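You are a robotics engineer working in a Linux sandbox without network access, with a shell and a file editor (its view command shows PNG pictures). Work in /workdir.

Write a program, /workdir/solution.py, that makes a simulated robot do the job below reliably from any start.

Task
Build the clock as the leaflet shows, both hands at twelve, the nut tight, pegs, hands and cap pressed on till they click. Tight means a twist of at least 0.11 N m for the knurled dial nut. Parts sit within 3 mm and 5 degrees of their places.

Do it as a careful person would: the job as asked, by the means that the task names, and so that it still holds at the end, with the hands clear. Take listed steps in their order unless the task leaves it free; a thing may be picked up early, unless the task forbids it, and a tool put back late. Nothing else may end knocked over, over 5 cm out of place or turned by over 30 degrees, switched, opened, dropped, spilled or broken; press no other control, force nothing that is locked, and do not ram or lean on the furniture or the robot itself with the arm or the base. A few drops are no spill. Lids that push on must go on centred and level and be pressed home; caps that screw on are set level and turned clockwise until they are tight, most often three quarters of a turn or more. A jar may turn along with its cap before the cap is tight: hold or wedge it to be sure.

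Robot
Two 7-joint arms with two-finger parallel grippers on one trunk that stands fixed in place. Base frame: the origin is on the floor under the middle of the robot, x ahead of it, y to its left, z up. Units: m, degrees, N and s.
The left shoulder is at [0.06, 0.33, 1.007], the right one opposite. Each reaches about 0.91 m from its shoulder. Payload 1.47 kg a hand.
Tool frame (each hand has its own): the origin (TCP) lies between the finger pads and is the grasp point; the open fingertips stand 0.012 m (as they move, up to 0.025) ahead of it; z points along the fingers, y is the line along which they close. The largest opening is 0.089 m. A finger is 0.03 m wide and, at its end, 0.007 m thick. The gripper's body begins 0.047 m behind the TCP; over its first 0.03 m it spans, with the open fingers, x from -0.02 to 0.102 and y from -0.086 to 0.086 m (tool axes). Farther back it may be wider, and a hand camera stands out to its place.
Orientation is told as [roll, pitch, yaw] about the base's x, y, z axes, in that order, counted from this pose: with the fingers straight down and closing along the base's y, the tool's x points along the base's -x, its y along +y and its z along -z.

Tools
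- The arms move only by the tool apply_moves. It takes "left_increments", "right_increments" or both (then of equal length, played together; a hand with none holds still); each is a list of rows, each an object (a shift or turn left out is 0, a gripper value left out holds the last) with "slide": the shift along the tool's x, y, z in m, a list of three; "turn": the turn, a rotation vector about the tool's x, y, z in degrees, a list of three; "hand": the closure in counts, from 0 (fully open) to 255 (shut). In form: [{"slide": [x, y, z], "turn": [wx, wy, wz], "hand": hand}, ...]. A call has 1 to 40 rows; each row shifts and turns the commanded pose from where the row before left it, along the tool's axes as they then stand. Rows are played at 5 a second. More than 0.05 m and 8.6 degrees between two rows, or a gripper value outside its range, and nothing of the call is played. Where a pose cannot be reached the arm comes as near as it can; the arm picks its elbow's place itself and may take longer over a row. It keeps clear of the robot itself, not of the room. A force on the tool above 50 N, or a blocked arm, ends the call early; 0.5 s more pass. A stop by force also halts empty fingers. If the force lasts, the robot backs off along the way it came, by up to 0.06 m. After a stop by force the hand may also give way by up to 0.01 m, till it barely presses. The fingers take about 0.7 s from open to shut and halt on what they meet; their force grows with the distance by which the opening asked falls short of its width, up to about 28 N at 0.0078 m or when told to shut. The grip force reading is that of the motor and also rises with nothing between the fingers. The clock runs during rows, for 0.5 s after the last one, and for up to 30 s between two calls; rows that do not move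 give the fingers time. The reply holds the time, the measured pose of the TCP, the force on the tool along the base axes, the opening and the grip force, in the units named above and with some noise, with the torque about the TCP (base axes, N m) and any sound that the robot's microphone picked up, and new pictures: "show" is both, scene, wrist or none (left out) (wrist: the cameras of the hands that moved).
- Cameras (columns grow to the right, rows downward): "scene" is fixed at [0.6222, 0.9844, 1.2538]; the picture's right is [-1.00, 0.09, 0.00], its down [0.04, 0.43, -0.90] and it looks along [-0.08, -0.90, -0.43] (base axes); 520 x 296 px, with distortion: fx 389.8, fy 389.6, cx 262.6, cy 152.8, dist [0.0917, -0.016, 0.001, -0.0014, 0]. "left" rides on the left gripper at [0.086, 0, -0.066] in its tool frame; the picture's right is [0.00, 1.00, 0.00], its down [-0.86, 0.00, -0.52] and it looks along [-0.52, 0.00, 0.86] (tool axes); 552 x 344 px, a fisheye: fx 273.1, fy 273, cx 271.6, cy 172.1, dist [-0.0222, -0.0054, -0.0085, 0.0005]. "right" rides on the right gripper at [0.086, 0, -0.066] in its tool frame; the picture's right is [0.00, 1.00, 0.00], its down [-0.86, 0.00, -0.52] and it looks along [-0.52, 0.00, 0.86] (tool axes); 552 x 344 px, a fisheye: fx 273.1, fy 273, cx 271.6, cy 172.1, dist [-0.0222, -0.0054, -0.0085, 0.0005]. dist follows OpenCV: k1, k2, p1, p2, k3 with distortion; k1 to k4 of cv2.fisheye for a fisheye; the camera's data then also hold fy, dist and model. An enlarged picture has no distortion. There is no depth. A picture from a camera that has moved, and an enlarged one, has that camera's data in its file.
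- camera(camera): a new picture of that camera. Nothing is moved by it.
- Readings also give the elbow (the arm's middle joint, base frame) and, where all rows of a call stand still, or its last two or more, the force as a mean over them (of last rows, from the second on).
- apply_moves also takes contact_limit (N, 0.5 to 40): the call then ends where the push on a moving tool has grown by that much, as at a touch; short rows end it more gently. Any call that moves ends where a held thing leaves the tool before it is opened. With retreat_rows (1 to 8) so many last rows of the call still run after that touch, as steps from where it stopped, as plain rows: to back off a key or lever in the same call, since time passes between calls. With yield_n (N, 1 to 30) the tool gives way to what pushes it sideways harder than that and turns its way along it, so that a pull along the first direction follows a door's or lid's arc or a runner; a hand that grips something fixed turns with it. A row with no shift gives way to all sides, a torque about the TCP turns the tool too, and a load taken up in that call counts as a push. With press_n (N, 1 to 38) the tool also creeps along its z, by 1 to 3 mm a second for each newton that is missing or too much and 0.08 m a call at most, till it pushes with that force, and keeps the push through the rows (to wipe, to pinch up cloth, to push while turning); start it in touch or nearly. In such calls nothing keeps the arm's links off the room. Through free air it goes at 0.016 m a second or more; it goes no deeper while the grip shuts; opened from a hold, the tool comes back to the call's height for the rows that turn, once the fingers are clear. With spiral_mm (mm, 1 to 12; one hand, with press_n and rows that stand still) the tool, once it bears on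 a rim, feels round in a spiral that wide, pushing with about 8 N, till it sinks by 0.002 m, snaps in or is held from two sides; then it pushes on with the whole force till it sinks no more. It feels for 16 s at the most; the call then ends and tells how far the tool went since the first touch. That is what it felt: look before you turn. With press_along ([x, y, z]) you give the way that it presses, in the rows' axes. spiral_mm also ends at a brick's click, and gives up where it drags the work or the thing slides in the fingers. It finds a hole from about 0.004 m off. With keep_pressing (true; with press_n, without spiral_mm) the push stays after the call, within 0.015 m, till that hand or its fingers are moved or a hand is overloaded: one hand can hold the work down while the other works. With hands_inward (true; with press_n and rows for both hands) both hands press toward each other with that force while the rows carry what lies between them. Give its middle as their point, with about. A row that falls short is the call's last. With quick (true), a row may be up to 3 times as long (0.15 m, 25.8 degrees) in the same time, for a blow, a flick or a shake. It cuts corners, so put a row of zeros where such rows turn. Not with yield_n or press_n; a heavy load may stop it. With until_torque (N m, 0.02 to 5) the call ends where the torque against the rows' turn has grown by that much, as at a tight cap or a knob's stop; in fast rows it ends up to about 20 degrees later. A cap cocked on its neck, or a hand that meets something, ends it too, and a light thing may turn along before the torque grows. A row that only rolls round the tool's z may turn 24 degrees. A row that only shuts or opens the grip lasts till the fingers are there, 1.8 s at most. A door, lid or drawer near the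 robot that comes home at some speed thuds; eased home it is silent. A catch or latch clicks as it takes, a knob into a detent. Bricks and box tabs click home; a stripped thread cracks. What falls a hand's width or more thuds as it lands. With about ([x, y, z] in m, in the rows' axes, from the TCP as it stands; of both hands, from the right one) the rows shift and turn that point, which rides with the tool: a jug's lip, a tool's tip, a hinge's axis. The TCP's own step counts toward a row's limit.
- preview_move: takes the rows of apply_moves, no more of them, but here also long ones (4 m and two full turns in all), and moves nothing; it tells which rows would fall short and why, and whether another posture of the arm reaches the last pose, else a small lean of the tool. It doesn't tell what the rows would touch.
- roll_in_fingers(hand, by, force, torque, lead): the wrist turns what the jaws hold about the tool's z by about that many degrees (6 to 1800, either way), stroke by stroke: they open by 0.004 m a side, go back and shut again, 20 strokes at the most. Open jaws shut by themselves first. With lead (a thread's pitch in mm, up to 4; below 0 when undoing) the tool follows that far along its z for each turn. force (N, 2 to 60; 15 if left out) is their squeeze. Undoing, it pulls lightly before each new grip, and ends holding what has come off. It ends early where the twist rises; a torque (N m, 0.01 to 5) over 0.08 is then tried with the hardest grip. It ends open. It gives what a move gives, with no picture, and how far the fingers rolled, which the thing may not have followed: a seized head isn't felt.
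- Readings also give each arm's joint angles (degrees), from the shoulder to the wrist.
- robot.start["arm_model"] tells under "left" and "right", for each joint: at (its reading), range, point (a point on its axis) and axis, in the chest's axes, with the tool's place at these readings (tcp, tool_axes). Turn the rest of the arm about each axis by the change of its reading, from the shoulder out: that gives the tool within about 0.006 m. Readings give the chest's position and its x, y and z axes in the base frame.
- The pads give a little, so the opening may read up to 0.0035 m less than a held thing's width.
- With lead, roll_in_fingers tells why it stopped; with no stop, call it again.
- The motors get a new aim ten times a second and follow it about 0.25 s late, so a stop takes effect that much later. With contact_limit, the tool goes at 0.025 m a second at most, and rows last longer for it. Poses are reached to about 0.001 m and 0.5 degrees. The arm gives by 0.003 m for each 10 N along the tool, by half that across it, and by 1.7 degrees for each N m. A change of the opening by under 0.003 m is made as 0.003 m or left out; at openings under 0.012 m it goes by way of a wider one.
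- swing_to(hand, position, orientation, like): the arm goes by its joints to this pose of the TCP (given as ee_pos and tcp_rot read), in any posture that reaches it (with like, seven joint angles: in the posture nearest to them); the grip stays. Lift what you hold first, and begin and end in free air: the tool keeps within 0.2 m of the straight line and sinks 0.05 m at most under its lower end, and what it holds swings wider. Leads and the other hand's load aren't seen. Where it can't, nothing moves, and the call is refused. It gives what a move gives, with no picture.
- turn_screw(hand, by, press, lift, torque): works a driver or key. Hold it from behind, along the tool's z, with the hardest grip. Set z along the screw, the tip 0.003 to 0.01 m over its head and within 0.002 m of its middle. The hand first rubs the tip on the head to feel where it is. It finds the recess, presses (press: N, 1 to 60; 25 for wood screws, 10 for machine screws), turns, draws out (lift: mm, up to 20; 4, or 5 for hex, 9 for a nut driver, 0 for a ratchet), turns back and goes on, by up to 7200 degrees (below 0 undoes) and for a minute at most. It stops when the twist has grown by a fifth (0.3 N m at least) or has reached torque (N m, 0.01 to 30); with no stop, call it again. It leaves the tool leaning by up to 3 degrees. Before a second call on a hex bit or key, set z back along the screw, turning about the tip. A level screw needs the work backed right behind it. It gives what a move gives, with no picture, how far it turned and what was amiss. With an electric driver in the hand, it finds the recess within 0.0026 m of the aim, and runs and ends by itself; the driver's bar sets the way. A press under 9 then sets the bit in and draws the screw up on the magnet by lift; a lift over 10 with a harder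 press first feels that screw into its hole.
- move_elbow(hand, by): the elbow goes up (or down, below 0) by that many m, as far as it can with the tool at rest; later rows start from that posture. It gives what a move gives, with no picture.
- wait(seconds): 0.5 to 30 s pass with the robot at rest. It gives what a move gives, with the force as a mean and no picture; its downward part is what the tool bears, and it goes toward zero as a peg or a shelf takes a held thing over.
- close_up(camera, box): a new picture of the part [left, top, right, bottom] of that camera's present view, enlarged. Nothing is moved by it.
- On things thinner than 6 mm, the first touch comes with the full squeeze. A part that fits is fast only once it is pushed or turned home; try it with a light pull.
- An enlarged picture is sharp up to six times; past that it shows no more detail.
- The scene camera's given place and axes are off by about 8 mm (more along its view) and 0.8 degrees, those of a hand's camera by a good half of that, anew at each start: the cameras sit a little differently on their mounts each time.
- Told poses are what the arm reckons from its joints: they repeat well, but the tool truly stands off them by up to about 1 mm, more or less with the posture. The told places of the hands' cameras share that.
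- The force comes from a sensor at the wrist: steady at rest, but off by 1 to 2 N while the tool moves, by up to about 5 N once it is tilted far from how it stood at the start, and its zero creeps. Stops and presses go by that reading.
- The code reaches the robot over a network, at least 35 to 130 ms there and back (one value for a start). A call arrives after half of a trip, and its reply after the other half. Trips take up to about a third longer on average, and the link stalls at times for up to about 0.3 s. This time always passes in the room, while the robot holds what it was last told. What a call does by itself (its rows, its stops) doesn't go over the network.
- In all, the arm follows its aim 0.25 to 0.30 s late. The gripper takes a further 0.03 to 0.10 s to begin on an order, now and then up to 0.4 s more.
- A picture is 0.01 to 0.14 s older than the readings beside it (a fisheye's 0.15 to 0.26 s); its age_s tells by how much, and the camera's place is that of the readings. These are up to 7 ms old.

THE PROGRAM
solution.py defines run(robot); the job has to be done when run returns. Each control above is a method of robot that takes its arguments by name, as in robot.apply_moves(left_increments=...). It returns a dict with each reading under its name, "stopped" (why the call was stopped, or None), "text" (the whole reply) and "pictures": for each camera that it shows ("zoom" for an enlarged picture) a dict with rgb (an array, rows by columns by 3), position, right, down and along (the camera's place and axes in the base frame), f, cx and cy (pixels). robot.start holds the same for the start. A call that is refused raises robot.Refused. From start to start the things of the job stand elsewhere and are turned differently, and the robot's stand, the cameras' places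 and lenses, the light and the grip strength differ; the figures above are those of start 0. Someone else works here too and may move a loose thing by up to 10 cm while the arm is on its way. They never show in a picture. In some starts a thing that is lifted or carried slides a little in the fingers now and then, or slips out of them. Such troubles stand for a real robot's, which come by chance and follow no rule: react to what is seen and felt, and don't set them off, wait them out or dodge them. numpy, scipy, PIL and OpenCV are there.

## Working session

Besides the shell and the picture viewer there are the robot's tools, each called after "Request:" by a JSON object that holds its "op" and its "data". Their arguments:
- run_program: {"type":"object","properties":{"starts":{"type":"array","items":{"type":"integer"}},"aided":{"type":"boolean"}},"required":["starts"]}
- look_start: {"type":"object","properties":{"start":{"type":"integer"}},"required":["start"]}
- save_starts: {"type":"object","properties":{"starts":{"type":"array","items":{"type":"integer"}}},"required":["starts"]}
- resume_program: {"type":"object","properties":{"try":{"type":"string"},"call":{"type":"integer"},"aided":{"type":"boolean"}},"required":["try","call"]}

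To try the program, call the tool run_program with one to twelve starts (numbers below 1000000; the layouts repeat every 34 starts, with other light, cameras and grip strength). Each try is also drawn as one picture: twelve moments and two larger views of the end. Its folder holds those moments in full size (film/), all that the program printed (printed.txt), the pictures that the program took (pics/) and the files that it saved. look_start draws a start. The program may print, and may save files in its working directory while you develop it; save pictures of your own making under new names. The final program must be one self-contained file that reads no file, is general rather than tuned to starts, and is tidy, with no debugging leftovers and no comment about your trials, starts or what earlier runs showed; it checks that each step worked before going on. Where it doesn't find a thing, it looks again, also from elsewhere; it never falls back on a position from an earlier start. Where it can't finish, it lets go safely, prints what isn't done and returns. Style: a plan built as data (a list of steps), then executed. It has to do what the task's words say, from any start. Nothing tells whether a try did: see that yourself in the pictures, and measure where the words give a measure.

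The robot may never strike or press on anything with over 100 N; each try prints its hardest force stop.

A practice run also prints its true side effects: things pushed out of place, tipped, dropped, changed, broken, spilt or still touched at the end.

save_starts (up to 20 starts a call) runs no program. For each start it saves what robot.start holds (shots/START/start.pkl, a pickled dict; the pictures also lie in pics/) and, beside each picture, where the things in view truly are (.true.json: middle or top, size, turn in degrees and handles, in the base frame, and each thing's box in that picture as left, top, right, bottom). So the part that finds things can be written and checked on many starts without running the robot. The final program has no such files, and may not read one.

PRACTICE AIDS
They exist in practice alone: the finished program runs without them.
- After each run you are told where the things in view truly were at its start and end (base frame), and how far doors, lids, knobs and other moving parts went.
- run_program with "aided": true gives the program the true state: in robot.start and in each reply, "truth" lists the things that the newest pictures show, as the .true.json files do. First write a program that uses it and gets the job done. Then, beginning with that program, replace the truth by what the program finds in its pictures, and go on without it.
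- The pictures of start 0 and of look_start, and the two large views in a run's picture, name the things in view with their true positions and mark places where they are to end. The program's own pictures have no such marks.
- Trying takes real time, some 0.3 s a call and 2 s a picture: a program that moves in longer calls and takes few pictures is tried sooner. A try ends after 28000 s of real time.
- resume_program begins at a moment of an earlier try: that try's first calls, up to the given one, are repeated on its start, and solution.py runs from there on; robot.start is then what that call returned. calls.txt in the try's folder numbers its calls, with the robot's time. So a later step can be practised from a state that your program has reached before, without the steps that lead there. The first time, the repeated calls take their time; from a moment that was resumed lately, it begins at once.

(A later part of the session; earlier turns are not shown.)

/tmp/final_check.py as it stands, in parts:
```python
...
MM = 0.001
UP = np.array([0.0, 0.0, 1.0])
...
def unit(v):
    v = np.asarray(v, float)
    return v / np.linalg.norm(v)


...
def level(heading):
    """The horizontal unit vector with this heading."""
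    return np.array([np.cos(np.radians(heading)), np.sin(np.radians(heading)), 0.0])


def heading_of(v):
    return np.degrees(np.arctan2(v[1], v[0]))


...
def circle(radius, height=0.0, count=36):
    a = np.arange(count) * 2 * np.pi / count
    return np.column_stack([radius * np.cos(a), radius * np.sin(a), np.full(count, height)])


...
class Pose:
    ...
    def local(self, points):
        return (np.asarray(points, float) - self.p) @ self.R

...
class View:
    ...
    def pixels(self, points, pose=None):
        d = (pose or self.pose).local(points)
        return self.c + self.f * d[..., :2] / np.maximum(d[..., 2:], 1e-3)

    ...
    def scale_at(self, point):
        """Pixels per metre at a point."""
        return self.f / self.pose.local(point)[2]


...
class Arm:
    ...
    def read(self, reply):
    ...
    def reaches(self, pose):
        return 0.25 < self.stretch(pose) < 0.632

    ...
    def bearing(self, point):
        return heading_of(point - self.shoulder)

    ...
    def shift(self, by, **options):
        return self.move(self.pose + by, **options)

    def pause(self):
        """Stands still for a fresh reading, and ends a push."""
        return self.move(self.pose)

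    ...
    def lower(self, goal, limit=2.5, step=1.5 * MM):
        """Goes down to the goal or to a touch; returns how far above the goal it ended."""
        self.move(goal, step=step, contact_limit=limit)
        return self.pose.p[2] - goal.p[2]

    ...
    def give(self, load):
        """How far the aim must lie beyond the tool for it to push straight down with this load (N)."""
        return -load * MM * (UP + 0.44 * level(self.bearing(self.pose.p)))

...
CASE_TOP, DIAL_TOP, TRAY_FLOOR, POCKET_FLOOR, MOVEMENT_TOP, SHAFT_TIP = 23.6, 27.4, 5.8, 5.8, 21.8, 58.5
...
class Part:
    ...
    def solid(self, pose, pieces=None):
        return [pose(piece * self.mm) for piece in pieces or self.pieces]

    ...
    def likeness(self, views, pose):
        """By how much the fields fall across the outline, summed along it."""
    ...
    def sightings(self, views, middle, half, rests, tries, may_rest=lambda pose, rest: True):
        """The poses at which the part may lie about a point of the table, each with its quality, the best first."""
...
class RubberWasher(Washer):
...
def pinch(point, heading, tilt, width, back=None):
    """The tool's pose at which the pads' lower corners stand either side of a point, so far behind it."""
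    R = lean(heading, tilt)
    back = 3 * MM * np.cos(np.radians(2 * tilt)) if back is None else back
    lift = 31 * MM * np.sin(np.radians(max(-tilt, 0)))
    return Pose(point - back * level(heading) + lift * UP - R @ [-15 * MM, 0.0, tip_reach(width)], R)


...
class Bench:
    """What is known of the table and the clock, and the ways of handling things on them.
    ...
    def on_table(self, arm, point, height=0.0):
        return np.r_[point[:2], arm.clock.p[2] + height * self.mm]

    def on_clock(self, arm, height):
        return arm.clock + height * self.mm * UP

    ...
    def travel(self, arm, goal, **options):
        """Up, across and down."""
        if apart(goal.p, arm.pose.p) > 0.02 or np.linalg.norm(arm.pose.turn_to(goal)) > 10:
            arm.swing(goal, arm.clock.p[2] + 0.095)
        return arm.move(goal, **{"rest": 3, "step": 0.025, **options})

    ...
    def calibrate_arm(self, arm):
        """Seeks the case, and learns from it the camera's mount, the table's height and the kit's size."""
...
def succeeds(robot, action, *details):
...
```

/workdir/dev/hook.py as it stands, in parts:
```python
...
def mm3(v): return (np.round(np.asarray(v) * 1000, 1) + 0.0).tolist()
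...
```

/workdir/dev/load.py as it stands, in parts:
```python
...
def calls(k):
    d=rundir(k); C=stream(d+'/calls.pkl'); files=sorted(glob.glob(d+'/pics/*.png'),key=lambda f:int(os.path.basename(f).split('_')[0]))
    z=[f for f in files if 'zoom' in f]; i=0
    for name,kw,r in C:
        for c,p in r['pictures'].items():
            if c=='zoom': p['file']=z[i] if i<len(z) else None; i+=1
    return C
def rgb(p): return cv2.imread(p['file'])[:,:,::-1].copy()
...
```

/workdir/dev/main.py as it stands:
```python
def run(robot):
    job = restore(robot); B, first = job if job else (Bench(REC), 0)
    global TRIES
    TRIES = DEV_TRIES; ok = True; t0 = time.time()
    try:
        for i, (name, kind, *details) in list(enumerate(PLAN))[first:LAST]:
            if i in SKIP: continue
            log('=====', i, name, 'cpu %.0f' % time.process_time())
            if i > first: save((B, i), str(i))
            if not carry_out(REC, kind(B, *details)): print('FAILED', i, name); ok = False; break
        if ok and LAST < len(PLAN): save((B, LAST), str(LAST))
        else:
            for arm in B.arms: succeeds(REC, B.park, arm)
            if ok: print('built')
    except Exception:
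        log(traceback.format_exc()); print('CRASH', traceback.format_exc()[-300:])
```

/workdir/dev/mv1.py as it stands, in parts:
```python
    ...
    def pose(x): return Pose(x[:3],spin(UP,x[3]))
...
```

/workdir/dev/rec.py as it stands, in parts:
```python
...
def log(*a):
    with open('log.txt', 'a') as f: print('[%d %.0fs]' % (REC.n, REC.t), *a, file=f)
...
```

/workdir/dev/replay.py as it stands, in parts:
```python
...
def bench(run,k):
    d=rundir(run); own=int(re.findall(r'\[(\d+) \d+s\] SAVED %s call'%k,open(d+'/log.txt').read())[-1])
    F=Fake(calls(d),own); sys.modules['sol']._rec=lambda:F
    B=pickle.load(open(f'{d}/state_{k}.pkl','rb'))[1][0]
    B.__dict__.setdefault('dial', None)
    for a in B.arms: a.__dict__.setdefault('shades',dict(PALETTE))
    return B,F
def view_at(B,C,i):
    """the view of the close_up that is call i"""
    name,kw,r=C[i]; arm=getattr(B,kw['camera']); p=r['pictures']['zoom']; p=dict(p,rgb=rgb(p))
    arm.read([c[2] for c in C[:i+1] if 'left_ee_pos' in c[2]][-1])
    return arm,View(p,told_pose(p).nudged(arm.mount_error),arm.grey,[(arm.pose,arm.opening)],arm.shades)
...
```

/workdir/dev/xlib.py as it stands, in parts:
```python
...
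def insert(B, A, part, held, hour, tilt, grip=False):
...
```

```bash
cd /workdir && for d in runs/053_* runs/060_* runs/061_*; do echo -n "${d#runs/} "; awk 'index($0,"=====")>0{p=0} index($0,"===== 4 "){p=1} p' $d/log.txt | grep "inspect\|close\|picked\|TROUBLE" | head -3 | sed 's/^\[[^]]*\] //; s/inspect rubber washer (\[[^,]*, [^,]*, \([^]]*\)\].*tilt/z \1 tilt/; s/close \[[^]]*\]/close/; s/(\[\(-1[0-9.]*\).*/\1/; s/picked \[[^]]*\]/picked/' | cut -c1-50 | tr '\n' ' '; grep "calibrated left" $d/log.txt | sed 's/.*(\[[^,]*, [^,]*, \([^]]*\)\].*) 0.00\(....\).*/ T \1 \2/'; done
```

```text
053_start74 z 750.3 tilt 1 0.85 25.2 close 1.0 w 26.6 cost 0.00 -13.2 picked w 24.4 [ 0.2 -0.6 -0.4] 1.2  T 736.2 1099
053_start75 z 744.2 tilt 1 0.91 12.8 close 1.0 w 23.5 cost 0.00 -13.2 picked w 21.9 [ 0.  -0.7  0.6] 0.3  T 731.2 0985
053_start76 z 756.0 tilt 2 0.87 22.4 close 1.0 w 24.7 cost 0.00 -13.2 picked w 22.4 [ 0.7 -0.4  0.1] 0.6  T 742.9 1031
053_start77 z 743.9 tilt 0 0.92 15.1 close 1.0 w 25.1 cost 0.00 -13.2 picked w 23.2 [0.6 0.  0.4] 0.2  T 730.4 1046
053_start78 z 753.1 tilt 1 0.88 13.2 close 0.93 w 24.5 cost 0.00 -13.2 picked w 24.0 [-1.2  0.1 -1.4] 3.9  T 740.4 1025
053_start79 z 751.1 tilt 1 0.9 18.9 close 1.0 w 26.1 cost 0.00 -13.2 picked w 22.4 [ 0.  -0.8  0. ] 0.9  T 736.6 1092
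053_start80 z 745.3 tilt 0 0.92 23.4 close 1.0 w 24.4 cost 0.00 -13.2 picked w 22.3 [-0.4  0.4  0.1] 0.5  T 732.4 1007
053_start81 z 748.9 tilt 1 0.89 16.3 close 1.0 w 24.7 cost 0.45 -13.2 picked w 24.1 [0.3 0.5 0.5] 4.1  T 735.5 1029
053_start82 z 744.4 tilt 1 0.87 17.9 close 1.0 w 24.2 cost 0.00 -13.2 picked w 22.4 [0.4 1.6 0.9] 1.1  T 731.9 1005
053_start83 z 744.8 tilt 1 0.86 21.0 close 1.0 w 23.6 cost 0.00 -13.2 picked w 22.9 [ 0.3  1.  -0.1] 3.4  T 732.1 0985
053_start84 z 762.6 tilt 0 0.89 11.8 close 1.0 w 26.2 cost 0.00 -13.2 picked w 24.1 [0.2 0.2 0. ] 1.2  T 748.5 1093
053_start85 z 750.8 tilt 0 0.9 13.9 close 1.0 w 26.3 cost 0.00 -13.2 picked w 24.5 [0.4 0.9 0.1] 0.6  T 737.0 1096
060_start136 z 751.4 tilt 1 0.64 16.1 close 1.0 w 24.1 cost 0.15 -14.9 picked w 21.5 [ 0.1 -0.1  0.1] 1.5  T 745.1 1003
060_start137 z 753.7 tilt 1 0.76 15.0 close 1.0 w 24.1 cost 0.45 -13.2 picked w 24.0 [-0.1 -0.2  0.8] 5.6  T 742.2 1004
060_start138 z 752.3 tilt 2 0.67 18.5 close 1.0 w 26.3 cost 0.45 -14.9 picked w 23.2 [0.3 0.8 0.1] 1.3  T 744.9 1091
060_start139 z 762.5 tilt 2 0.81 14.5 close 1.0 w 24.3 cost 0.00 -13.2 picked w 22.4 [ 0.  -0.4  0.1] 1.2  T 749.7 1014
060_start140 z 762.7 tilt 1 0.91 18.3 close 1.0 w 25.5 cost 0.00 -13.2 picked w 23.1 [ 0.  -0.5 -0.6] 0.9  T 749.2 1062
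060_start141 z 757.4 tilt 1 0.84 15.0 close 1.0 w 25.3 cost 0.00 -13.2 picked w 23.6 [-0.9 -0.3 -0.3] 0.3  T 744.5 1050
060_start142 z 749.5 tilt 1 0.92 20.7 close 1.0 w 26.4 cost 0.00 -13.2 picked w 24.4 [-0.2 -0.4 -0.2] 0.9  T 735.5 1102
060_start143 z 744.1 tilt 1 0.93 19.4 close 1.0 w 23.7 cost 0.00 -13.2 picked w 22.0 [-0.2 -0.6  0.3] 0.8  T 730.8 0986
060_start144 z 757.1 tilt 1 0.88 9.2 close 1.0 w 24.7 cost 0.00 -13.2 picked w 22.4 [0.2 0.4 1.7] 0.7  T 744.8 1025
060_start145 z 744.8 tilt 1 0.91 12.9 close 0.99 w 25.1 cost 0.00 -13.2 picked w 21.6 [-0.1  0.2  0.6] 0.8  T 731.5 1043
061_start146 z 751.5 tilt 1 0.89 13.6 close 1.0 w 24.7 cost 0.00 -13.2 picked w 24.1 [-0.1 -0.1  0. ] 2.5  T 740.5 1026
061_start147 z 752.2 tilt 1 0.89 13.7 close 1.0 w 26.1 cost 0.00 -13.2 picked w 22.8 [ 0.5 -0.5 -1. ] 0.2  T 738.1 1093
061_start148 z 746.1 tilt 1 0.9 12.2 close 0.99 w 24.2 cost 0.00 -13.2 picked w 22.4 [-0.8 -0.2 -0.4] 0.3  T 733.3 1005
061_start149 z 749.0 tilt 1 0.95 13.4 close 1.0 w 24.8 cost 0.45 -13.2 picked w 24.0 [0.2 0.2 0.2] 4.6  T 736.5 1029
061_start150 z 743.5 tilt 1 0.82 24.0 close 1.0 w 24.1 cost 0.00 -13.2 picked w 22.3 [ 1.9  1.1 -1.3] 0.9  T 731.4 1007
061_start151 z 744.5 tilt 0 0.84 15.5 close 1.0 w 23.4 cost 0.00 -13.2 TROUBLE stopped in row 2 (left hand): the held thi  T 731.9 0982
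061_start152 z 762.7 tilt 1 0.89 16.2 close 1.0 w 26.2 cost 0.00 -13.2 picked w 24.1 [-0.8 -1.2 -0.9] 1.3  T 748.4 1095
061_start153 z 750.7 tilt 1 0.91 18.6 close 1.0 w 26.4 cost 0.00 -13.2 picked w 24.5 [ 0.1 -0.1  0.1] 1.1  T 736.1 1100
061_start154 z 756.8 tilt 2 0.61 17.0 close 0.8 w 27.1 cost 0.20 -14.6 TROUBLE stopped in row 5 (left hand): the held thi  T 749.7 1135
061_start155 z 755.1 tilt 1 0.9 15.1 close 1.0 w 24.0 cost 0.00 -13.2 picked w 22.4 [ 0.3 -0.9 -0.2] 1.3  T 741.7 1003
061_start170 z 757.5 tilt 0 0.81 15.3 close 1.0 w 24.2 cost 0.00 -13.2 picked w 22.4 [ 0.3  0.3 -0.1] 0.0  T 744.6 1010
061_start171 z 749.5 tilt 2 0.67 19.8 close 1.0 w 24.0 cost 0.45 -14.9 picked w 23.6 [0.2 0.2 1.3] 10.4  T 743.0 1004
```

```bash
cd /workdir && cat dev/replay.py | head -50; cat > dev/q21.py <<'E'
"""first rubber inspection: the three views with fits from each rest"""
import sys,time; sys.path.insert(0,'/workdir/dev')
from replay import *
rows=[]
for run in sys.argv[1:]:
    d='/workdir/runs/'+run
    B,F=bench(run,4); C=F.C; k=None; part=RubberWasher(B.mm)
    for l in open(d+'/log.txt'):
        m=re.search(r'===== (\d+)',l)
        if m: k=int(m.group(1))
        if k==4 and '] inspect' in l:
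            i=int(l[1:].split()[0]); ix=[j for j in range(i-14,i+1) if C[j][0]=='close_up'][-3:]
            av=[view_at(B,C,j) for j in ix]; arm=av[0][0]; views=[v for _,v in av]
            spot=np.array(eval(re.search(r'\((\[.*?\])',l).group(1)))/1000
            print(run,[np.round((v.pose.p-spot)*1000).tolist() for v in views])
            fits=[]
            for rest in part.rests:
                S=part.sightings(views,B.on_table(arm,spot),0.025,(rest,),4)[:1]
                print('  ',rest,[(round((p.p[2]-arm.clock.p[2])/B.mm,1).item(),round(float(q),2),round(float(part.likeness(views,p)),1)) for p,q in S])
                fits+=[p for p,q in S]
            row=[]
            for v in views:
                im=np.ascontiguousarray(np.clip((v.rgb/v.rgb.max() if v.rgb.max()>1.5 else v.rgb)**0.6*255,0,255).astype(np.uint8)); c=v.pixels(spot); h=int(0.028*v.scale_at(spot)); s=320/(2*h)
                im=cv2.warpAffine(im,np.array([[s,0,-s*(c[0]-h)],[0,s,-s*(c[1]-h)]]),(320,320))
                for p,col in zip(fits[:2],[(255,0,0),(0,255,0)]):
                    for q in v.pixels(np.vstack(part.solid(p))): cv2.circle(im,tuple(np.round(s*(q-c+h)).astype(int).tolist()),1,col,-1)
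                row.append(im)
            rows.append(np.hstack(row)); break
cv2.imwrite('/workdir/v/a.png',np.vstack(rows[:3])[...,::-1])
E
python dev/q21.py 061_start154 061_start171 061_start151 060_start136 060_start138
```

```text
"""replay recorded replies from a saved state"""
import sys,re; sys.path.insert(0,'/workdir/dev')
from load import *
g=program(); globals().update({k:v for k,v in g.items() if k!='__name__'})
np.set_printoptions(precision=2,suppress=True,linewidth=190)
mm3=lambda v: np.round(np.asarray(v)*1000,1).tolist()
pstr=lambda pose:(mm3(pose.p), np.round(Rotation.from_matrix(pose.R).as_rotvec(degrees=True), 1).tolist())
g.update(trace=lambda *a:None,traced=lambda:"",log=lambda *a:None,show=lambda *a:None,keep=lambda *a,**k:None,mm3=mm3,pstr=pstr)
class End(Exception): pass
class Fake:
    class Refused(Exception): pass
    def __init__(s,C,i): s.C=C; s.i=i; s.start=C[0][2]
    def __getattr__(s,name):
        if name.startswith('__'): raise AttributeError(name)
        def call(**kw):
            s.i+=1
            if s.i>=len(s.C) or s.C[s.i][0]!=name: raise End(s.i)
            r=dict(s.C[s.i][2]); r['pictures']={c:dict(p,rgb=rgb(p)) for c,p in r['pictures'].items() if c=='zoom'}
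            return r
        return call
def bench(run,k):
    d=rundir(run); own=int(re.findall(r'\[(\d+) \d+s\] SAVED %s call'%k,open(d+'/log.txt').read())[-1])
    F=Fake(calls(d),own); sys.modules['sol']._rec=lambda:F
    B=pickle.load(open(f'{d}/state_{k}.pkl','rb'))[1][0]
    B.__dict__.setdefault('dial', None)
    for a in B.arms: a.__dict__.setdefault('shades',dict(PALETTE))
    return B,F
def view_at(B,C,i):
    """the view of the close_up that is call i"""
    name,kw,r=C[i]; arm=getattr(B,kw['camera']); p=r['pictures']['zoom']; p=dict(p,rgb=rgb(p))
    arm.read([c[2] for c in C[:i+1] if 'left_ee_pos' in c[2]][-1])
    return arm,View(p,told_pose(p).nudged(arm.mount_error),arm.grey,[(arm.pose,arm.opening)],arm.shades)
JET=cv2.applyColorMap(np.arange(256,dtype=np.uint8)[None],cv2.COLORMAP_JET)[0,:,::-1].tolist()
def topview(pose,part,things,tool=None,opening=0,size=400):
    im=np.zeros((size,size,3),np.uint8); px=lambda P:np.round(size/2-(P-pose.p)[...,[1,0]]*size/0.08).astype(np.int32)
    z0=np.vstack(part.solid(pose))[:,2].min()
    for P in things[np.argsort(things[:,2])]:
        h=(P[2]-z0)*1000; c=JET[int(np.clip(h*9,0,255))]
        cv2.rectangle(im,px(P)-3,px(P)+3,c,-1)
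    for s in part.solid(pose): cv2.polylines(im,[cv2.convexHull(px(s))],True,(255,255,255),1)
    if tool is not None:
        for b in finger_boxes(opening)[[0,3]]: cv2.polylines(im,[cv2.convexHull(px(tool(block(*b.T))))],True,(255,0,255),1)
    return im
061_start154 [[-17.0, 110.0, 204.0], [-15.0, -109.0, 205.0], [-2.0, 1.0, 234.0]]
   13.2 [(12.6, 0.83, 11.6)]
   5.8 [(9.9, 0.63, 15.0)]
   0.0 [(6.3, 0.61, 17.0)]
061_start171 [[10.0, 109.0, 203.0], [5.0, -111.0, 203.0], [13.0, -1.0, 233.0]]
   13.2 [(11.9, 0.81, 13.7)]
   5.8 [(10.4, 0.69, 16.1)]
   0.0 [(6.4, 0.67, 19.9)]
061_start151 [[-31.0, 113.0, 192.0], [-56.0, -106.0, 191.0], [-1.0, -1.0, 227.0]]
   13.2 [(13.0, 0.84, 15.4)]
   5.8 [(12.9, 0.84, 15.5)]
   0.0 [(8.0, 0.56, 15.5)]
060_start136 [[-31.0, 105.0, 202.0], [-14.0, -114.0, 201.0], [0.0, -3.0, 233.0]]
   13.2 [(11.6, 0.8, 10.6)]
   5.8 [(10.8, 0.79, 12.9)]
   0.0 [(6.3, 0.64, 16.1)]
060_start138 [[-32.0, 102.0, 205.0], [29.0, -108.0, 204.0], [3.0, -2.0, 234.0]]
   13.2 [(11.4, 0.8, 14.5)]
   5.8 [(10.9, 0.78, 15.5)]
   0.0 [(6.7, 0.67, 18.5)]
```

View /workdir/v/a.png

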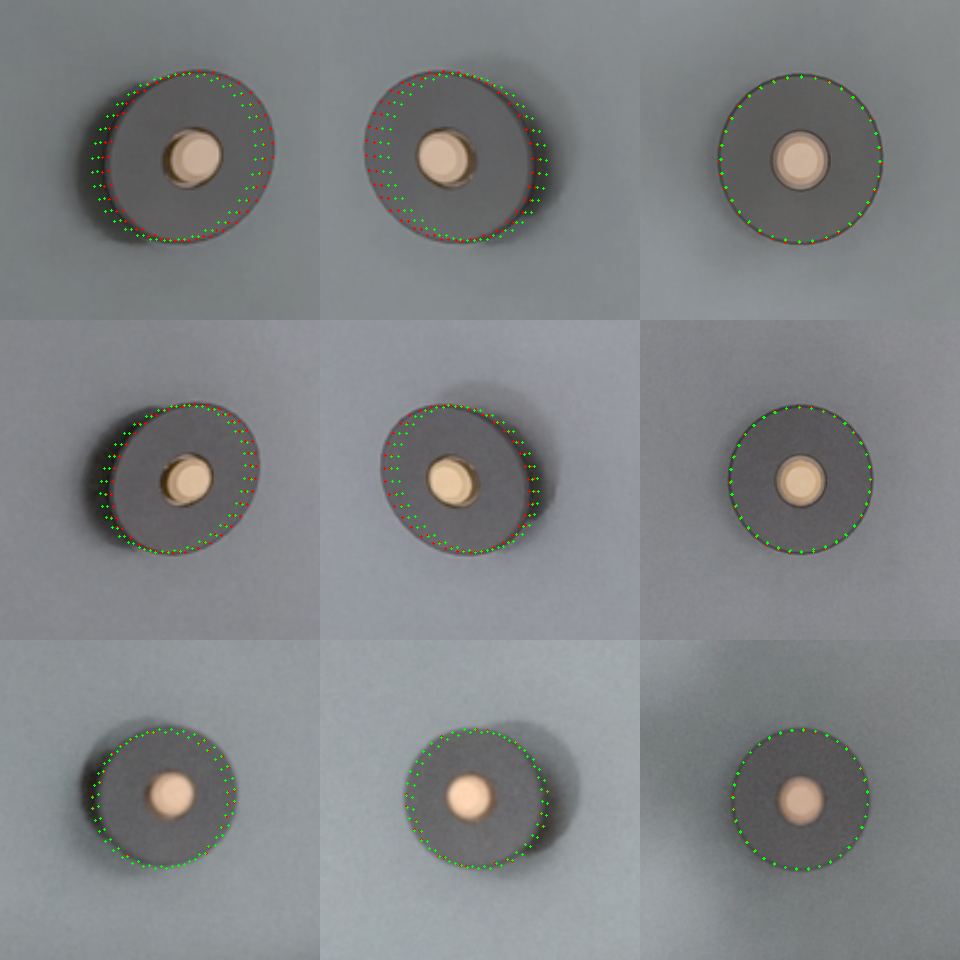

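```bash
cd /workdir && cat > dev/q22.py <<'E'
"""q22.py run:first:camera:count ... the next close-ups of a camera"""
import sys; sys.path.insert(0,'/workdir/dev')
from load import *
rows=[]
for a in sys.argv[1:]:
    run,first,cam,n=a.split(':'); C=calls(run); ims=[]
    for i in range(int(first),len(C)):
        if C[i][0]=='close_up' and C[i][1]['camera']==cam:
            im=cv2.resize(rgb(C[i][2]['pictures']['zoom']),(250,250),interpolation=cv2.INTER_AREA); im=((im/255.)**0.7*255).astype(np.uint8)
            cv2.putText(im,str(i),(3,14),0,0.5,(255,255,0),1); ims.append(im)
            if len(ims)==int(n): break
    rows.append(np.hstack(ims))
cv2.imwrite('/workdir/v/a.png',np.vstack(rows)[...,::-1])
E
python dev/q22.py 061_start151:217:left:5 061_start154:136:left:5; python - <<'E'
import sys; sys.path.insert(0,'/workdir/dev')
from load import *
for run,a,b in (('061_start151',215,660),('061_start154',134,400),('061_start153',405,430)):
    C=calls(run)
    for i in range(a,b):
        t=C[i][2].get('text','')
        for l in t.split('\n'):
            if 'hear' in l or 'thud' in l or 'sound' in l: print(run,i,l[:100])
E
```

```text
061_start154 351 heard: thud
061_start153 412 heard: thud
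061_start153 413 heard: thud
```

View /workdir/v/a.png

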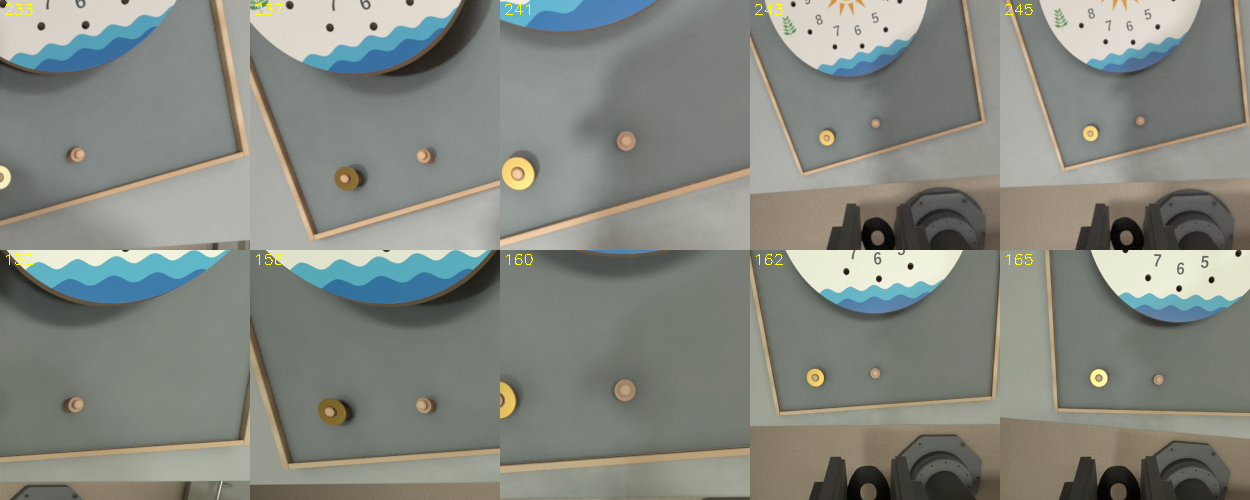

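```bash
cd /workdir && cat > dev/q23.py <<'E'
"""peg slips: where the tool was, and where a new peg was seen afterwards"""
import sys,re,glob; sys.path.insert(0,'/workdir/dev')
import numpy as np
for d in sorted(sum([glob.glob('/workdir/runs/%s_*'%r) for r in sys.argv[1:]],[])):
    L=open(d+'/log.txt').read().split('\n'); step=''; seen=[]; C=None
    for n,l in enumerate(L):
        if '=====' in l: step=l
        m=re.search(r'(?:spot|inspect) \w+ peg \(?(\[.*?\])|laid (\[.*?\])',l)
        if m: seen.append(eval(m[1] or m[2]))
        if 'TROUBLE' in l and 'left the tool' in l and 'peg' in step:
            if C is None:
                from load import calls; C=calls(d)
            i=int(l[1:].split()[0]); side='left' if 'left hand' in l else 'right'; p=np.array(C[i][2][side+'_ee_pos'])*1000
            T=float(re.search(r'calibrated right \(\[.*?, .*?, (.*?)\]',open(d+'/log.txt').read())[1])
            col='orange' if 'orange' in step else 'teal'; new=None
            for k in L[n+1:]:
                m=re.search(r'inspect %s peg \((\[.*?\]).* ([\d.]+) ([\d.]+)$'%col,k)
                if m and float(m[2])>0.5 and np.linalg.norm((np.array(seen)-eval(m[1]))[:,:2],axis=1).min()>7: new=np.array(eval(m[1])); break
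                m=re.search(r'laid (\[.*?\])',k)
                if m: seen.append(eval(m[1]))
            last=[re.sub(r'^\[.*?\] ','',x).split(' [')[0][:8] for x in L[:n] if re.search(r'\] (picked|relocate|in hand|meet|taken|hole|inspect)',x)][-2:]
            print(d[14:].replace('start',''),i,C[i][0][:5],side[0],last,np.round(p[:2]).astype(int),'h',round(p[2]-T),'->',None if new is None else (np.round(new[:2]-p[:2]).astype(int).tolist(),round(new[2]-T)))
E
python dev/q23.py 042 043 044 046 053 061
```

```text
043_17 1172 apply r ['inspect ', 'relocate'] [ 509 -124] h 40 -> ([49, -7], 12)
044_13 263 swing r ['inspect ', 'picked'] [ 574 -306] h 131 -> ([3, 9], 11)
044_13 432 apply r ['relocate', 'picked'] [ 666 -306] h 64 -> ([-17, 8], 11)
044_13 461 apply r ['inspect ', 'picked'] [ 635 -288] h 130 -> ([84, 23], 12)
044_13 681 swing r ['relocate', 'picked'] [ 640 -366] h 129 -> ([36, -23], 11)
044_13 1173 apply r ['relocate', 'picked'] [ 590 -254] h 131 -> None
044_13 1449 apply r ['inspect ', 'picked'] [ 628 -402] h 129 -> None
044_18 911 apply r ['relocate', 'picked'] [ 618 -218] h 63 -> ([-13, -22], 13)
046_38 849 apply r ['inspect ', 'picked'] [ 734 -306] h 128 -> ([-38, 10], 12)
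046_38 1459 apply r ['relocate', 'picked'] [ 660 -290] h 134 -> None
046_39 806 apply r ['inspect ', 'picked'] [ 703 -336] h 37 -> ([53, -47], 14)
046_39 840 swing r ['inspect ', 'picked'] [ 693 -332] h 143 -> ([63, -50], 14)
046_44 1175 apply r ['inspect ', 'relocate'] [ 606 -349] h 42 -> ([14, 90], 13)
046_50 704 apply r ['inspect ', 'picked'] [ 672 -267] h 130 -> ([9, -57], 12)
046_50 1146 apply r ['inspect ', 'picked'] [ 677 -276] h 130 -> ([5, 25], 12)
053_78 331 apply r ['inspect ', 'picked'] [ 692 -446] h 129 -> ([-6, -1], 10)
053_78 842 apply r ['inspect ', 'picked'] [ 698 -440] h 49 -> ([-95, 113], 12)
053_78 1116 swing r ['inspect ', 'picked'] [ 660 -386] h 128 -> ([91, -121], 5)
053_78 1550 apply r ['relocate', 'picked'] [ 709 -431] h 71 -> ([13, 7], 14)
053_79 893 swing r ['inspect ', 'picked'] [ 570 -333] h 130 -> ([25, 29], 12)
053_80 751 swing r ['relocate', 'picked'] [ 618 -192] h 132 -> ([-64, 7], 13)
053_81 872 apply r ['inspect ', 'picked'] [ 713 -313] h 150 -> ([-17, -2], 11)
053_81 873 apply r ['inspect ', 'picked'] [ 713 -313] h 150 -> ([-17, -2], 11)
053_81 1072 apply r ['inspect ', 'picked'] [ 718 -305] h 49 -> ([-87, 23], 11)
053_81 1102 apply r ['inspect ', 'picked'] [ 720 -294] h 129 -> ([-89, 11], 11)
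053_81 1174 apply r ['inspect ', 'picked'] [ 714 -314] h 49 -> ([4, 1], 11)
053_82 456 swing r ['inspect ', 'picked'] [ 617 -196] h 150 -> ([-115, 90], 6)
053_82 657 apply r ['inspect ', 'picked'] [ 652 -339] h 130 -> ([82, 236], 6)
053_82 739 swing l ['meet', 'taken'] [ 658 -179] h 160 -> ([76, 76], 6)
053_84 767 swing r ['relocate', 'picked'] [ 636 -235] h 131 -> ([36, -44], 12)
053_84 910 swing r ['inspect ', 'picked'] [ 634 -261] h 133 -> ([-134, 55], 12)
053_84 1398 swing r ['inspect ', 'picked'] [ 599 -262] h 125 -> ([14, 54], 12)
061_153 412 apply r ['relocate', 'picked'] [ 479 -233] h 133 -> None
061_171 857 swing l ['meet', 'taken'] [ 624 -193] h 163 -> ([10, 5], 10)
061_171 1140 swing l ['meet', 'taken'] [ 642 -117] h 181 -> ([-7, -71], 10)
061_171 1214 apply r ['inspect ', 'picked'] [ 718 -281] h 130 -> ([-5, 22], 10)
```

```bash
cd /workdir && python - <<'E'
import json,glob
for f in sorted(glob.glob('shots/*/pics/*scene*.true.json'))[:40]:
    J=json.load(open(f)); T=J if isinstance(J,list) else J.get('things',J)
    o=[]
    for t in T:
        n=t.get('name','')
        if 'leaf' in n or 'case' in n or 'table' in n or 'tray' in n: o.append((n[:10],t.get('middle') or t.get('top'),t.get('size')))
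    print(f.split('/')[1],o)
    if len(o)<2: print([t.get('name') for t in T]); break
E
```

```text
0 [('clock case', None, [0.144, 0.181, 0.032])]
['clock case', 'clock movement', 'printed clock dial', 'rubber washer', 'brass washer', 'teal hour peg', 'teal hour peg', 'orange hour peg', 'teal hour peg', 'orange hour peg', 'teal hour peg', 'teal hour peg', 'orange hour peg', 'orange hour peg', 'knurled dial nut', 'short hour hand']
```

View /workdir/runs/061_start171/film.png

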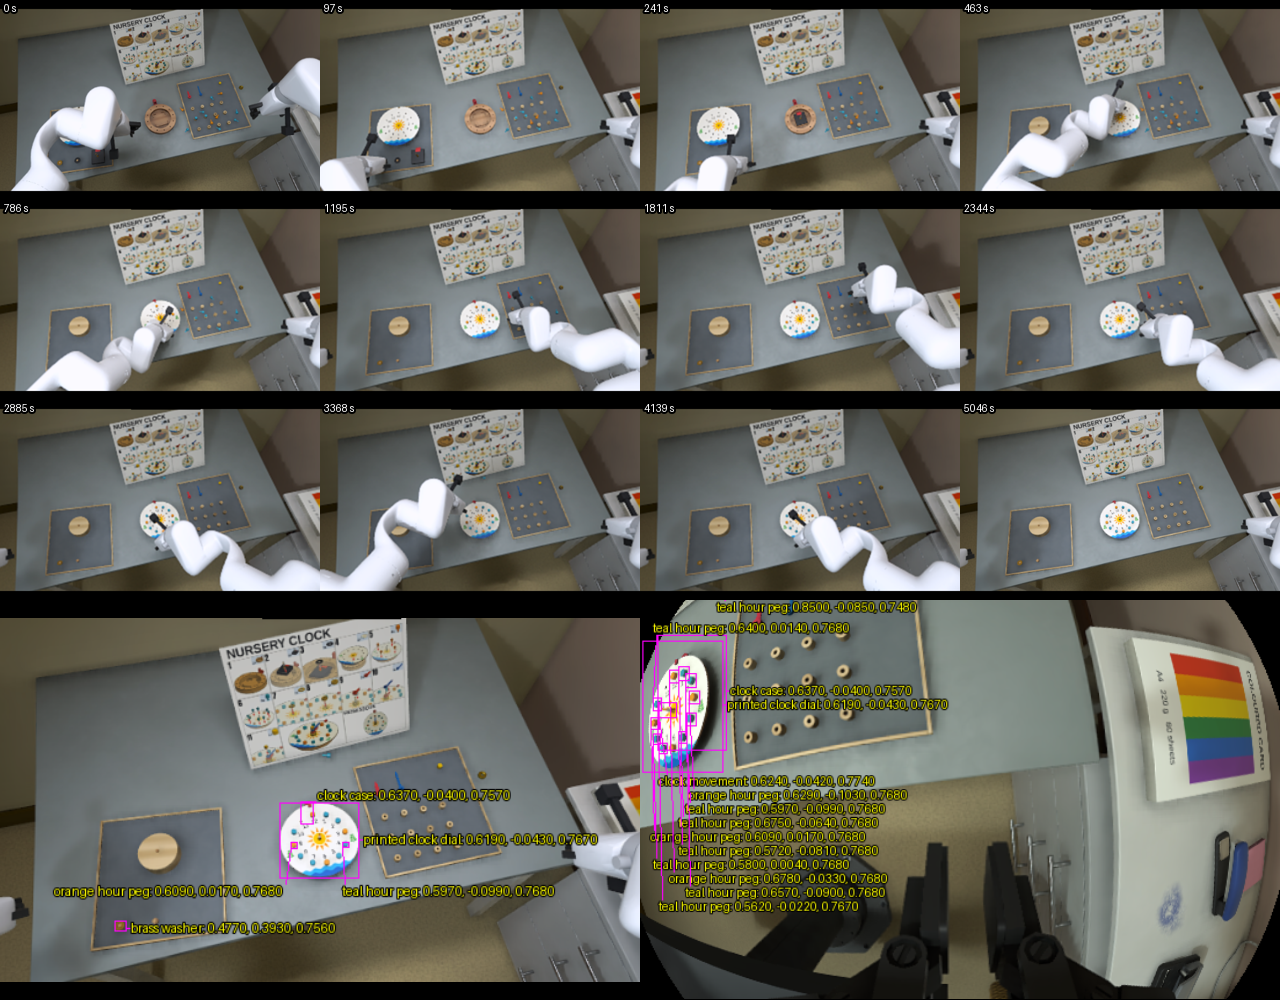

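```bash
cd /workdir && cat src/d_grips.py; sed -n '/^BODY_BOXES/,/^class View/p' src/a_core.py | head -75; grep -n "^[A-Z_, ]* = " src/a_core.py src/c_parts.py src/b_calib.py | cut -c1-170
```

```text
# ---------------------------------------------------------------- choosing a grip

def ceiling(view, scale):
    """How high above the table what each pixel shows may reach: a tray's rim, a socket, or anything else."""
    size = int(10 * MM * scale) | 1
    broad = cv2.morphologyEx(binary_fill_holes(view.colourful()).astype(np.uint8), cv2.MORPH_OPEN,
                             cv2.getStructuringElement(cv2.MORPH_ELLIPSE, (size, size)))
    painted = np.max([view.tint(colour) for colour in PALETTE if colour not in ("grey", "wood")], axis=0) > 0.4
    return np.where(painted, 60.0, TRAY_FLOOR + np.where(broad, Peg.socket, 5.5))


def surroundings(views, part, pose, table):
    """Points on the things round a part: what is colourful in all views, the last of them from above."""
    solid, top, count = part.solid(pose), views[-1], 0
    floor = np.r_[pose.p[:2], np.vstack(solid)[:, 2].min()]
    across, up = np.arange(-45, 45.1, 1.25), np.arange(1, 29, 1.0)
    cells = floor + MM * np.stack(np.meshgrid(across, across, up), axis=-1)
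    filled = sample(top.silhouette(solid, 0.8 * MM), top.pixels(cells)) < 0.5
    filled &= cells[..., 2] < table + part.mm * sample(ceiling(top, top.scale_at(floor)), top.pixels(cells))
    for view in views:
        pixels = view.pixels(cells)
        filled &= ~view.shows(pixels) | (sample(view.colourful(), pixels) > 0.5)
        count = count + view.shows(pixels)
    filled = binary_opening(filled & (count > 1), np.ones((2, 2, 2)))
    return cells[filled & ~binary_erosion(filled)]


def pinch(point, heading, tilt, width, back=None):
    """The tool's pose at which the pads' lower corners stand either side of a point, so far behind it."""
    R = lean(heading, tilt)
    back = 3 * MM * np.cos(np.radians(2 * tilt)) if back is None else back
    lift = 31 * MM * np.sin(np.radians(max(-tilt, 0)))
    return Pose(point - back * level(heading) + lift * UP - R @ [-15 * MM, 0.0, tip_reach(width)], R)


class Grip:
    """A way to hold a part: its pose in the tool's frame, its width there, and how awkward that is."""

    def __init__(self, part, pose, tool, width, room, cost=0.0, tips=False):
        self.part, self.held, self.width = part, tool.inverse() @ pose, width
        self.opening, self.cost, self.tips, self.source = width + room, cost, tips, pose
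        self.ready = False             # whether the part can be fitted from this grip

    def tool(self, pose):
        """Where the tool is when the part has this pose."""
        return pose @ self.held.inverse()

    def upright(self, point, heading):
        """Where the tool is when it leans toward the heading and the part stands upright at the point."""
        R = lean(heading, np.degrees(np.arctan2(self.held.R[0, 2], -self.held.R[2, 2])))
        return Pose(point - R @ self.held.p, R)


ROOMS = ((9 * MM, 0.0), (4.5 * MM, 0.5))


def upright_grips(part, pose, heading, lows, tilts, back=None):
    """Grips across a part that stands as it is to end; lows and tilts are listed from the best on."""
    width, turns = part.width * part.mm, range(-80, 81, 20) if part.keyed else range(-165, 181, 15)
    return [Grip(part, pose, pinch(pose.p + low * MM * UP, heading + turn, tilt, width, back), width, room,
                 cost + abs(turn) / 100 + 0.3 * lows.index(low) + 0.2 * tilts.index(tilt))
            for turn in turns for low in lows for tilt in tilts for room, cost in ROOMS]


def stem_grips(peg, pose):
    """Grips on the stem of a lying peg that leave its head free for the other hand."""
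    width, heading = peg.stem_width * peg.mm, heading_of(pose.R[:, 2])
    return [Grip(peg, pose, pinch(pose.p - 4.8 * peg.mm * UP, heading, 0, width, (31 + gap) * MM),
                 width, 0.8 * room, cost + 0.15 * gap) for gap in (2.5, 5) for room, cost in ROOMS]


def blade_grips(hand, pose):
    """Grips on the blade of an overturned hand that leave its hub free."""
    if not isinstance(hand, Hand) or pose.R[2, 2] > -0.97:
        return []
    width, heading = np.ptp(hand.blade[:, 1]) * hand.mm, heading_of(-pose.R[:, 0])
    root = pose(hand.mm * np.array([hand.radius, 0, hand.height]))
    return [Grip(hand, pose, pinch(root + 2 * MM * UP, heading, 0, width, (31 + gap) * MM),
                 width, room, cost + 0.15 * gap) for gap in (2.5, 5) for room, cost in ROOMS]


def contacts(points, heading):
    """Where two pads that close across the heading first touch a solid with these corners."""
    across = np.outer((-1, 1), points @ level(heading + 90))
    return np.array([points[side > side.max() - 0.3 * MM].mean(axis=0) for side in across])


def ways_to_pinch(part, pose):
    """Headings across which a part can be pinched, each with the two contacts, the floor under them and a cost."""
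    solid, lying = part.solid(pose), is_lying(pose)
    body = np.vstack(solid) if lying else solid[0]
    axis, floor = heading_of(pose.R[:, 2 if lying else 0]), body[:, 2].min()
    ways = [(axis + turn, contacts(body, axis + turn), floor, 0.4 * (lying and turn % 90 > 0))
            for turn in range(0, 360, 15)]
    if isinstance(part, Peg) and not is_upright(pose):
        stem = pose(part.mm * circle(part.stem_width / 2, -8 if lying else -6))
        ways += [(axis + turn, contacts(stem, axis + turn), floor if lying else pose.p[2], 0.0)
                 for turn in range(0, 360, 180 if lying else 15)]
    return ways


# Leans of the tool, each with how far behind the contacts the pads' lower corners stand (mm).
STANCES = ((0, 15), (0, 4), (0, 27), (-5, 4), (13, 2.5), (27, 2), (45, 0))


def loose_grips(part, pose, bearing):
    """Grips that do to carry a part to a free place; some of them can tip it over there."""
    grips, body = [], part.solid(pose)[0]
    for heading, touch, floor, cost in ways_to_pinch(part, pose):
        width, span = np.abs((touch[1] - touch[0]) @ np.column_stack([level(heading + 90), level(heading)]))
        tips = not is_lying(pose) or abs(wrap(heading - heading_of(pose.R[:, 2]))) < 1
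        cost += isinstance(part, Washer) * np.ptp(touch[:, 2]) / (3 * MM)
        for (tilt, back), low in product(STANCES, (1.2, 3.2, 5.5) if width > 6 * MM else (1.2,)):
            tool = pinch(np.r_[touch.mean(axis=0)[:2], floor + low * MM], heading, tilt, width,
                         back * MM + span / 2 * np.sign(15 - back))
            on_pads = (np.abs(tool.local(touch)) < [14 * MM, 1, tip_reach(width) - 0.3 * MM]).all()
            if on_pads and gap_to_boxes(tool.local(body), finger_boxes(width + MM)) > 0:
                awkward = cost + abs(wrap(heading - bearing)) / 400 + abs(back - 15) / 50 + abs(tilt) / 80 + low / 8
                grips += [Grip(part, pose, tool, width, room, awkward + more, tips and tilt < 0)
                          for room, more in ROOMS]
    return grips


def footprint(grip, pose):
    """Points of a part and of the fingertips that open round it."""
    finger = MM * np.vstack([block(np.linspace(-16, 16, 5), (0, 8), (0, -12)), block((-9, 0, 9), (13,), (-12,))])
    fingers = np.vstack([on_finger(finger, grip.opening, sign) for sign in (-1, 1)])
    corners = np.vstack([piece[::max(1, len(piece) // 8)] for piece in grip.part.solid(pose)])
    return np.vstack([grip.tool(pose)(fingers), *np.linspace(pose.p, corners, 4)])


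def clearance(grip, things):
    """How far the hand stays from the nearest of the points while it closes for a grip."""
    tool = grip.tool(grip.source)
    boxes = np.vstack([hand_boxes(grip.opening), finger_boxes(grip.width + 2 * MM)])
    low = np.array([lowest(tool, box[None]) for box in boxes]) < things[:, 2].max(initial=0) + 5 * MM
    return gap_to_boxes(tool.local(things), boxes[low])


def best_grip(arm, grips, things, least):
    """The grip within reach that keeps best clear of the things, if by the least gap; else None."""
    best, most = None, -np.inf
    for grip in sorted(grips, key=lambda grip: grip.cost):
        if 2.0 - grip.cost <= most:
            break
        if arm.reaches(grip.tool(grip.source)):
            gap = clearance(grip, things)
            worth = min(gap / MM, 2.0) - grip.cost
            if gap >= least and worth > most and arm.can_take(grip.tool(grip.source)):
                best, most = grip, worth
    return best
BODY_BOXES = MM * np.array([[[-21, -53, -120], [28, 53, -47]], [[-58, -42, -150], [45, 42, -82]],
                            [[0, -48, -105], [112, 48, -62]], [[-46, -46, -300], [46, 46, -120]]])


def hand_boxes(opening):
    """The whole hand: the fingers, their links and all behind them."""
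    links = MM * np.array([[[-17, 0, -55], [17, 21, -38]], [[-19, 0, -75], [19, 37, -52]],
                           [[-12, 0, -100], [12, 53, -61]]]) + [0, opening / 2, tip_reach(opening)]
    return np.vstack([finger_boxes(opening), links, np.sort(links * [1, -1, 1], axis=1), BODY_BOXES])


def gap_to_boxes(points, boxes):
    """How far the nearest of the points is from any of the boxes; below 0 inside one."""
    beyond = np.maximum(boxes[:, 0] - points[:, None], points[:, None] - boxes[:, 1])
    gaps = np.linalg.norm(np.maximum(beyond, 0), axis=2) + np.minimum(beyond.max(axis=2), 0)
    return gaps.min(initial=1.0)


def lowest(pose, boxes):
    """The height of the lowest corner of boxes that ride with a pose."""
    return pose.p[2] + (boxes * pose.R[2]).min(axis=1).sum(axis=1).min()


# ---------------------------------------------------------------- pictures

# Colours as (red - green, green - blue) over the brightest channel.
PALETTE = {"grey": (0.0, 0.0), "wood": (0.19, 0.21), "orange": (0.41, 0.28), "yellow": (0.21, 0.48),
           "red": (0.54, 0.0), "teal": (-0.52, -0.02), "blue": (-0.23, -0.34)}


def told_pose(picture):
    axes = np.column_stack([picture["right"], picture["down"], picture["along"]])
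    return Pose(picture["position"], Rotation.from_matrix(axes).as_matrix())


class View:
src/a_core.py:11:MM = 0.001
src/a_core.py:12:UP = np.array([0.0, 0.0, 1.0])
src/a_core.py:13:FINGERS_DOWN = np.diag([-1.0, 1.0, -1.0])
src/a_core.py:14:WIDEST = 0.0888
src/a_core.py:111:        R = spin(axis, degrees)
src/a_core.py:132:BODY_BOXES = MM * np.array([[[-21, -53, -120], [28, 53, -47]], [[-58, -42, -150], [45, 42, -82]],
src/a_core.py:158:PALETTE = {"grey": (0.0, 0.0), "wood": (0.19, 0.21), "orange": (0.41, 0.28), "yellow": (0.21, 0.48),
src/a_core.py:374:            R = moved.R @ cv2.Rodrigues(axis * angle)[0]
src/c_parts.py:6:CASE_TOP, DIAL_TOP, TRAY_FLOOR, POCKET_FLOOR, MOVEMENT_TOP, SHAFT_TIP = 23.6, 27.4, 5.8, 5.8, 21.8, 58.5
src/c_parts.py:7:DIAL_RADIUS, RING_RADIUS, PIN_TOP = 88.75, 60.0, 13.2
src/b_calib.py:74:FINGER_EDGES = MM * np.array([[[-14.62, -0.05, -28.0], [-14.62, -0.05, -8.0]],
```

```bash
cd /workdir && cat dev/build.py | head -40; python - <<'E'
import sys; sys.path.insert(0,'/workdir/dev')
from load import *
from scipy.spatial.transform import Rotation
import re,glob
FD=np.diag([-1.,1,-1])
out=[]
for run in ['061_start146','053_start78','046_start44','061_start153','061_start171','053_start77']:
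    C=calls(run)
    for l in open('/workdir/runs/%s/log.txt'%run):
        blocked='was blocked' in l
        if blocked or ('] press' in l and 'False' in l):
            i=int(l[1:].split()[0]); s='left' if 'left_increments' in C[i][1] else 'right'; j=i; cmd=np.zeros(3)
            while 'contact_limit' not in C[j][1]:
                R=Rotation.from_euler('xyz',C[j-1][2][s+'_tcp_rot'],degrees=True).as_matrix()@FD
                cmd+=R@np.sum([r['slide'] for r in C[j][1][s+'_increments']],axis=0); j-=1
            k=i-blocked
            lag=cmd-(np.array(C[k][2][s+'_ee_pos'])-C[j][2][s+'_ee_pos'])
            print(run,i,s,blocked,'lag',np.round(lag*1000),round(np.linalg.norm(lag)*1000,1),C[k][2][s+'_force'],C[k][2][s+'_ee_pos'],np.round(C[k][2][s+'_joint angles']))
E
```

```text
"""build.py [run:state ...]: dev build of solution.py; env LAST, TRIES, MAIN"""
import sys,glob,base64,zlib,pickle,re,os
sys.path.insert(0,'/workdir/dev'); os.chdir('/workdir')
from load import stream
parts=['dev/head.py']+sorted(glob.glob('src/*.py'))+['dev/rec.py','dev/hook.py']
text=''.join(open(f).read() for f in parts); states=[]
for a in sys.argv[1:]:
    r,k=a.split(':'); d='runs/'+r if os.path.isdir('runs/'+r) else glob.glob(f'runs/{r}*')[0]
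    raw=open(f'{d}/state_{k}.pkl','rb').read()
    own,n=map(int,re.findall(r'\[(\d+) \d+s\] SAVED %s call (\d+)'%k,open(d+'/log.txt').read())[-1])
    R=[c[2] for c in stream(d+'/calls.pkl')[:own+1] if 'left_ee_pos' in c[2]][-1]
    states.append((list(R['left_ee_pos'])+list(R['right_ee_pos'])+[R['time']/1000],base64.b64encode(zlib.compress(raw)).decode()))
    print('resume',d[5:],'call',n,'of',len(open(d+'/calls.txt').read().splitlines()))
text+='\nSKIP = %s'%os.environ.get('SKIP','()')+'\nSTATES = %r\nLAST = %s\nDEV_TRIES = %s\n'%(states,os.environ.get('LAST',99),os.environ.get('TRIES',3))+open(os.environ.get('MAIN','dev/main.py')).read()
compile(text,'solution.py','exec'); open('solution.py','w').write(text)
061_start146 322 left True lag [ -9.   3. -34.] 35.4 [2.9, 0.1, 22.8] [0.7837, -0.0996, 0.7996] [31. 69.  0. 60. -1.  4.  1.]
061_start146 352 right True lag [-10.  -2. -34.] 35.7 [2.5, 0.2, 26.6] [0.7951, -0.1016, 0.8074] [17. 60. -0. 57. -0. 44.  0.]
053_start78 473 left True lag [ -5.   7. -35.] 35.9 [-1.0, -2.9, 22.7] [0.7213, -0.1663, 0.8041] [36. 66.  1. 58. -1. 18.  1.]
053_start78 1408 left False lag [ -7.   4. -29.] 29.8 [-1.7, 0.0, 26.5] [0.689, -0.0475, 0.8019] [31. 47.  0. 91. -0. 10.  0.]
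046_start44 417 left True lag [ -5.   7. -35.] 36.2 [1.7, -4.4, 24.2] [0.7232, -0.1646, 0.8018] [36. 66.  1. 58. -1. 19.  1.]
061_start153 256 right False lag [-10.  -4. -31.] 32.4 [2.9, 1.4, 27.9] [0.7128, -0.0254, 0.7993] [25. 45.  0. 91. -0. 15.  0.]
061_start171 364 left False lag [ -9.   3. -28.] 29.9 [2.6, 0.9, 27.1] [0.6846, -0.0328, 0.8021] [30. 45.  0. 94. -1.  8.  1.]
053_start77 273 right False lag [-10.  -3. -32.] 33.6 [4.7, 1.1, 27.6] [0.7301, -0.003, 0.7918] [26. 51.  0. 82. -1. 19.  1.]
```

```bash
cd /workdir && cat > dev/x20.py <<'E'
def run(robot):
    B = Bench(REC)
    try:
        arm = B.right; B.calibrate_arm(arm)
        top = B.on_clock(arm, CASE_TOP).p + 66 * B.mm * level(heading_of(arm.clock.R[:, 0]) + 15)
        for mode in ('steps then n', 'n'):
            for tilt in range(10, 60, 3):
                goal = pinch(top, arm.bearing(top), tilt, 0, back=0.5 * MM)
                if arm.reaches(goal + -0.025 * UP): break
            B.travel(arm, goal + 0.02 * UP, opening=0)
            arm.lower(goal + -3 * MM * UP)
            idle, point = arm.force, goal.local(top); spot = arm.pose(point); pushed = np.zeros(3)
            for _ in range(8 if mode != 'n' else 0):
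                load, moved = arm.force - idle, arm.pose(point) - spot
                step = arm.give(3.0) + (0.3 * load * MM - 0.6 * moved) * [1, 1, 0]
                arm.shift(step, step=1.5 * MM); pushed += step
            way = unit(pushed) if mode != 'n' else way
            print(mode, tilt, mm3(pushed), np.round(arm.force - idle, 1), mm3(arm.pose(point) - spot))
            for force in (30, 34):
                r = REC.apply_moves(right_increments=[{"slide": [0, 0, 0]}] * 20, press_n=force, press_along=(way @ arm.pose.R).tolist(), keep_pressing=force == 34)
                arm.read(r)
                print(' ', force, np.round(arm.force - idle, 1), mm3(arm.pose(point) - spot), r['stopped'], r['text'].split('chest axes')[1][70:300])
                arm.pause(); print('   after', np.round(arm.force - idle, 1), mm3(arm.pose(point) - spot))
            succeeds(REC, arm.rise, 0.06)
            print('   up', np.round(arm.force - idle, 1), mm3(arm.pose(point) - spot))
    except Exception:
        print('CRASH', traceback.format_exc()[-600:])
E
MAIN=dev/x20.py python dev/build.py
```

```text
(no output)
```

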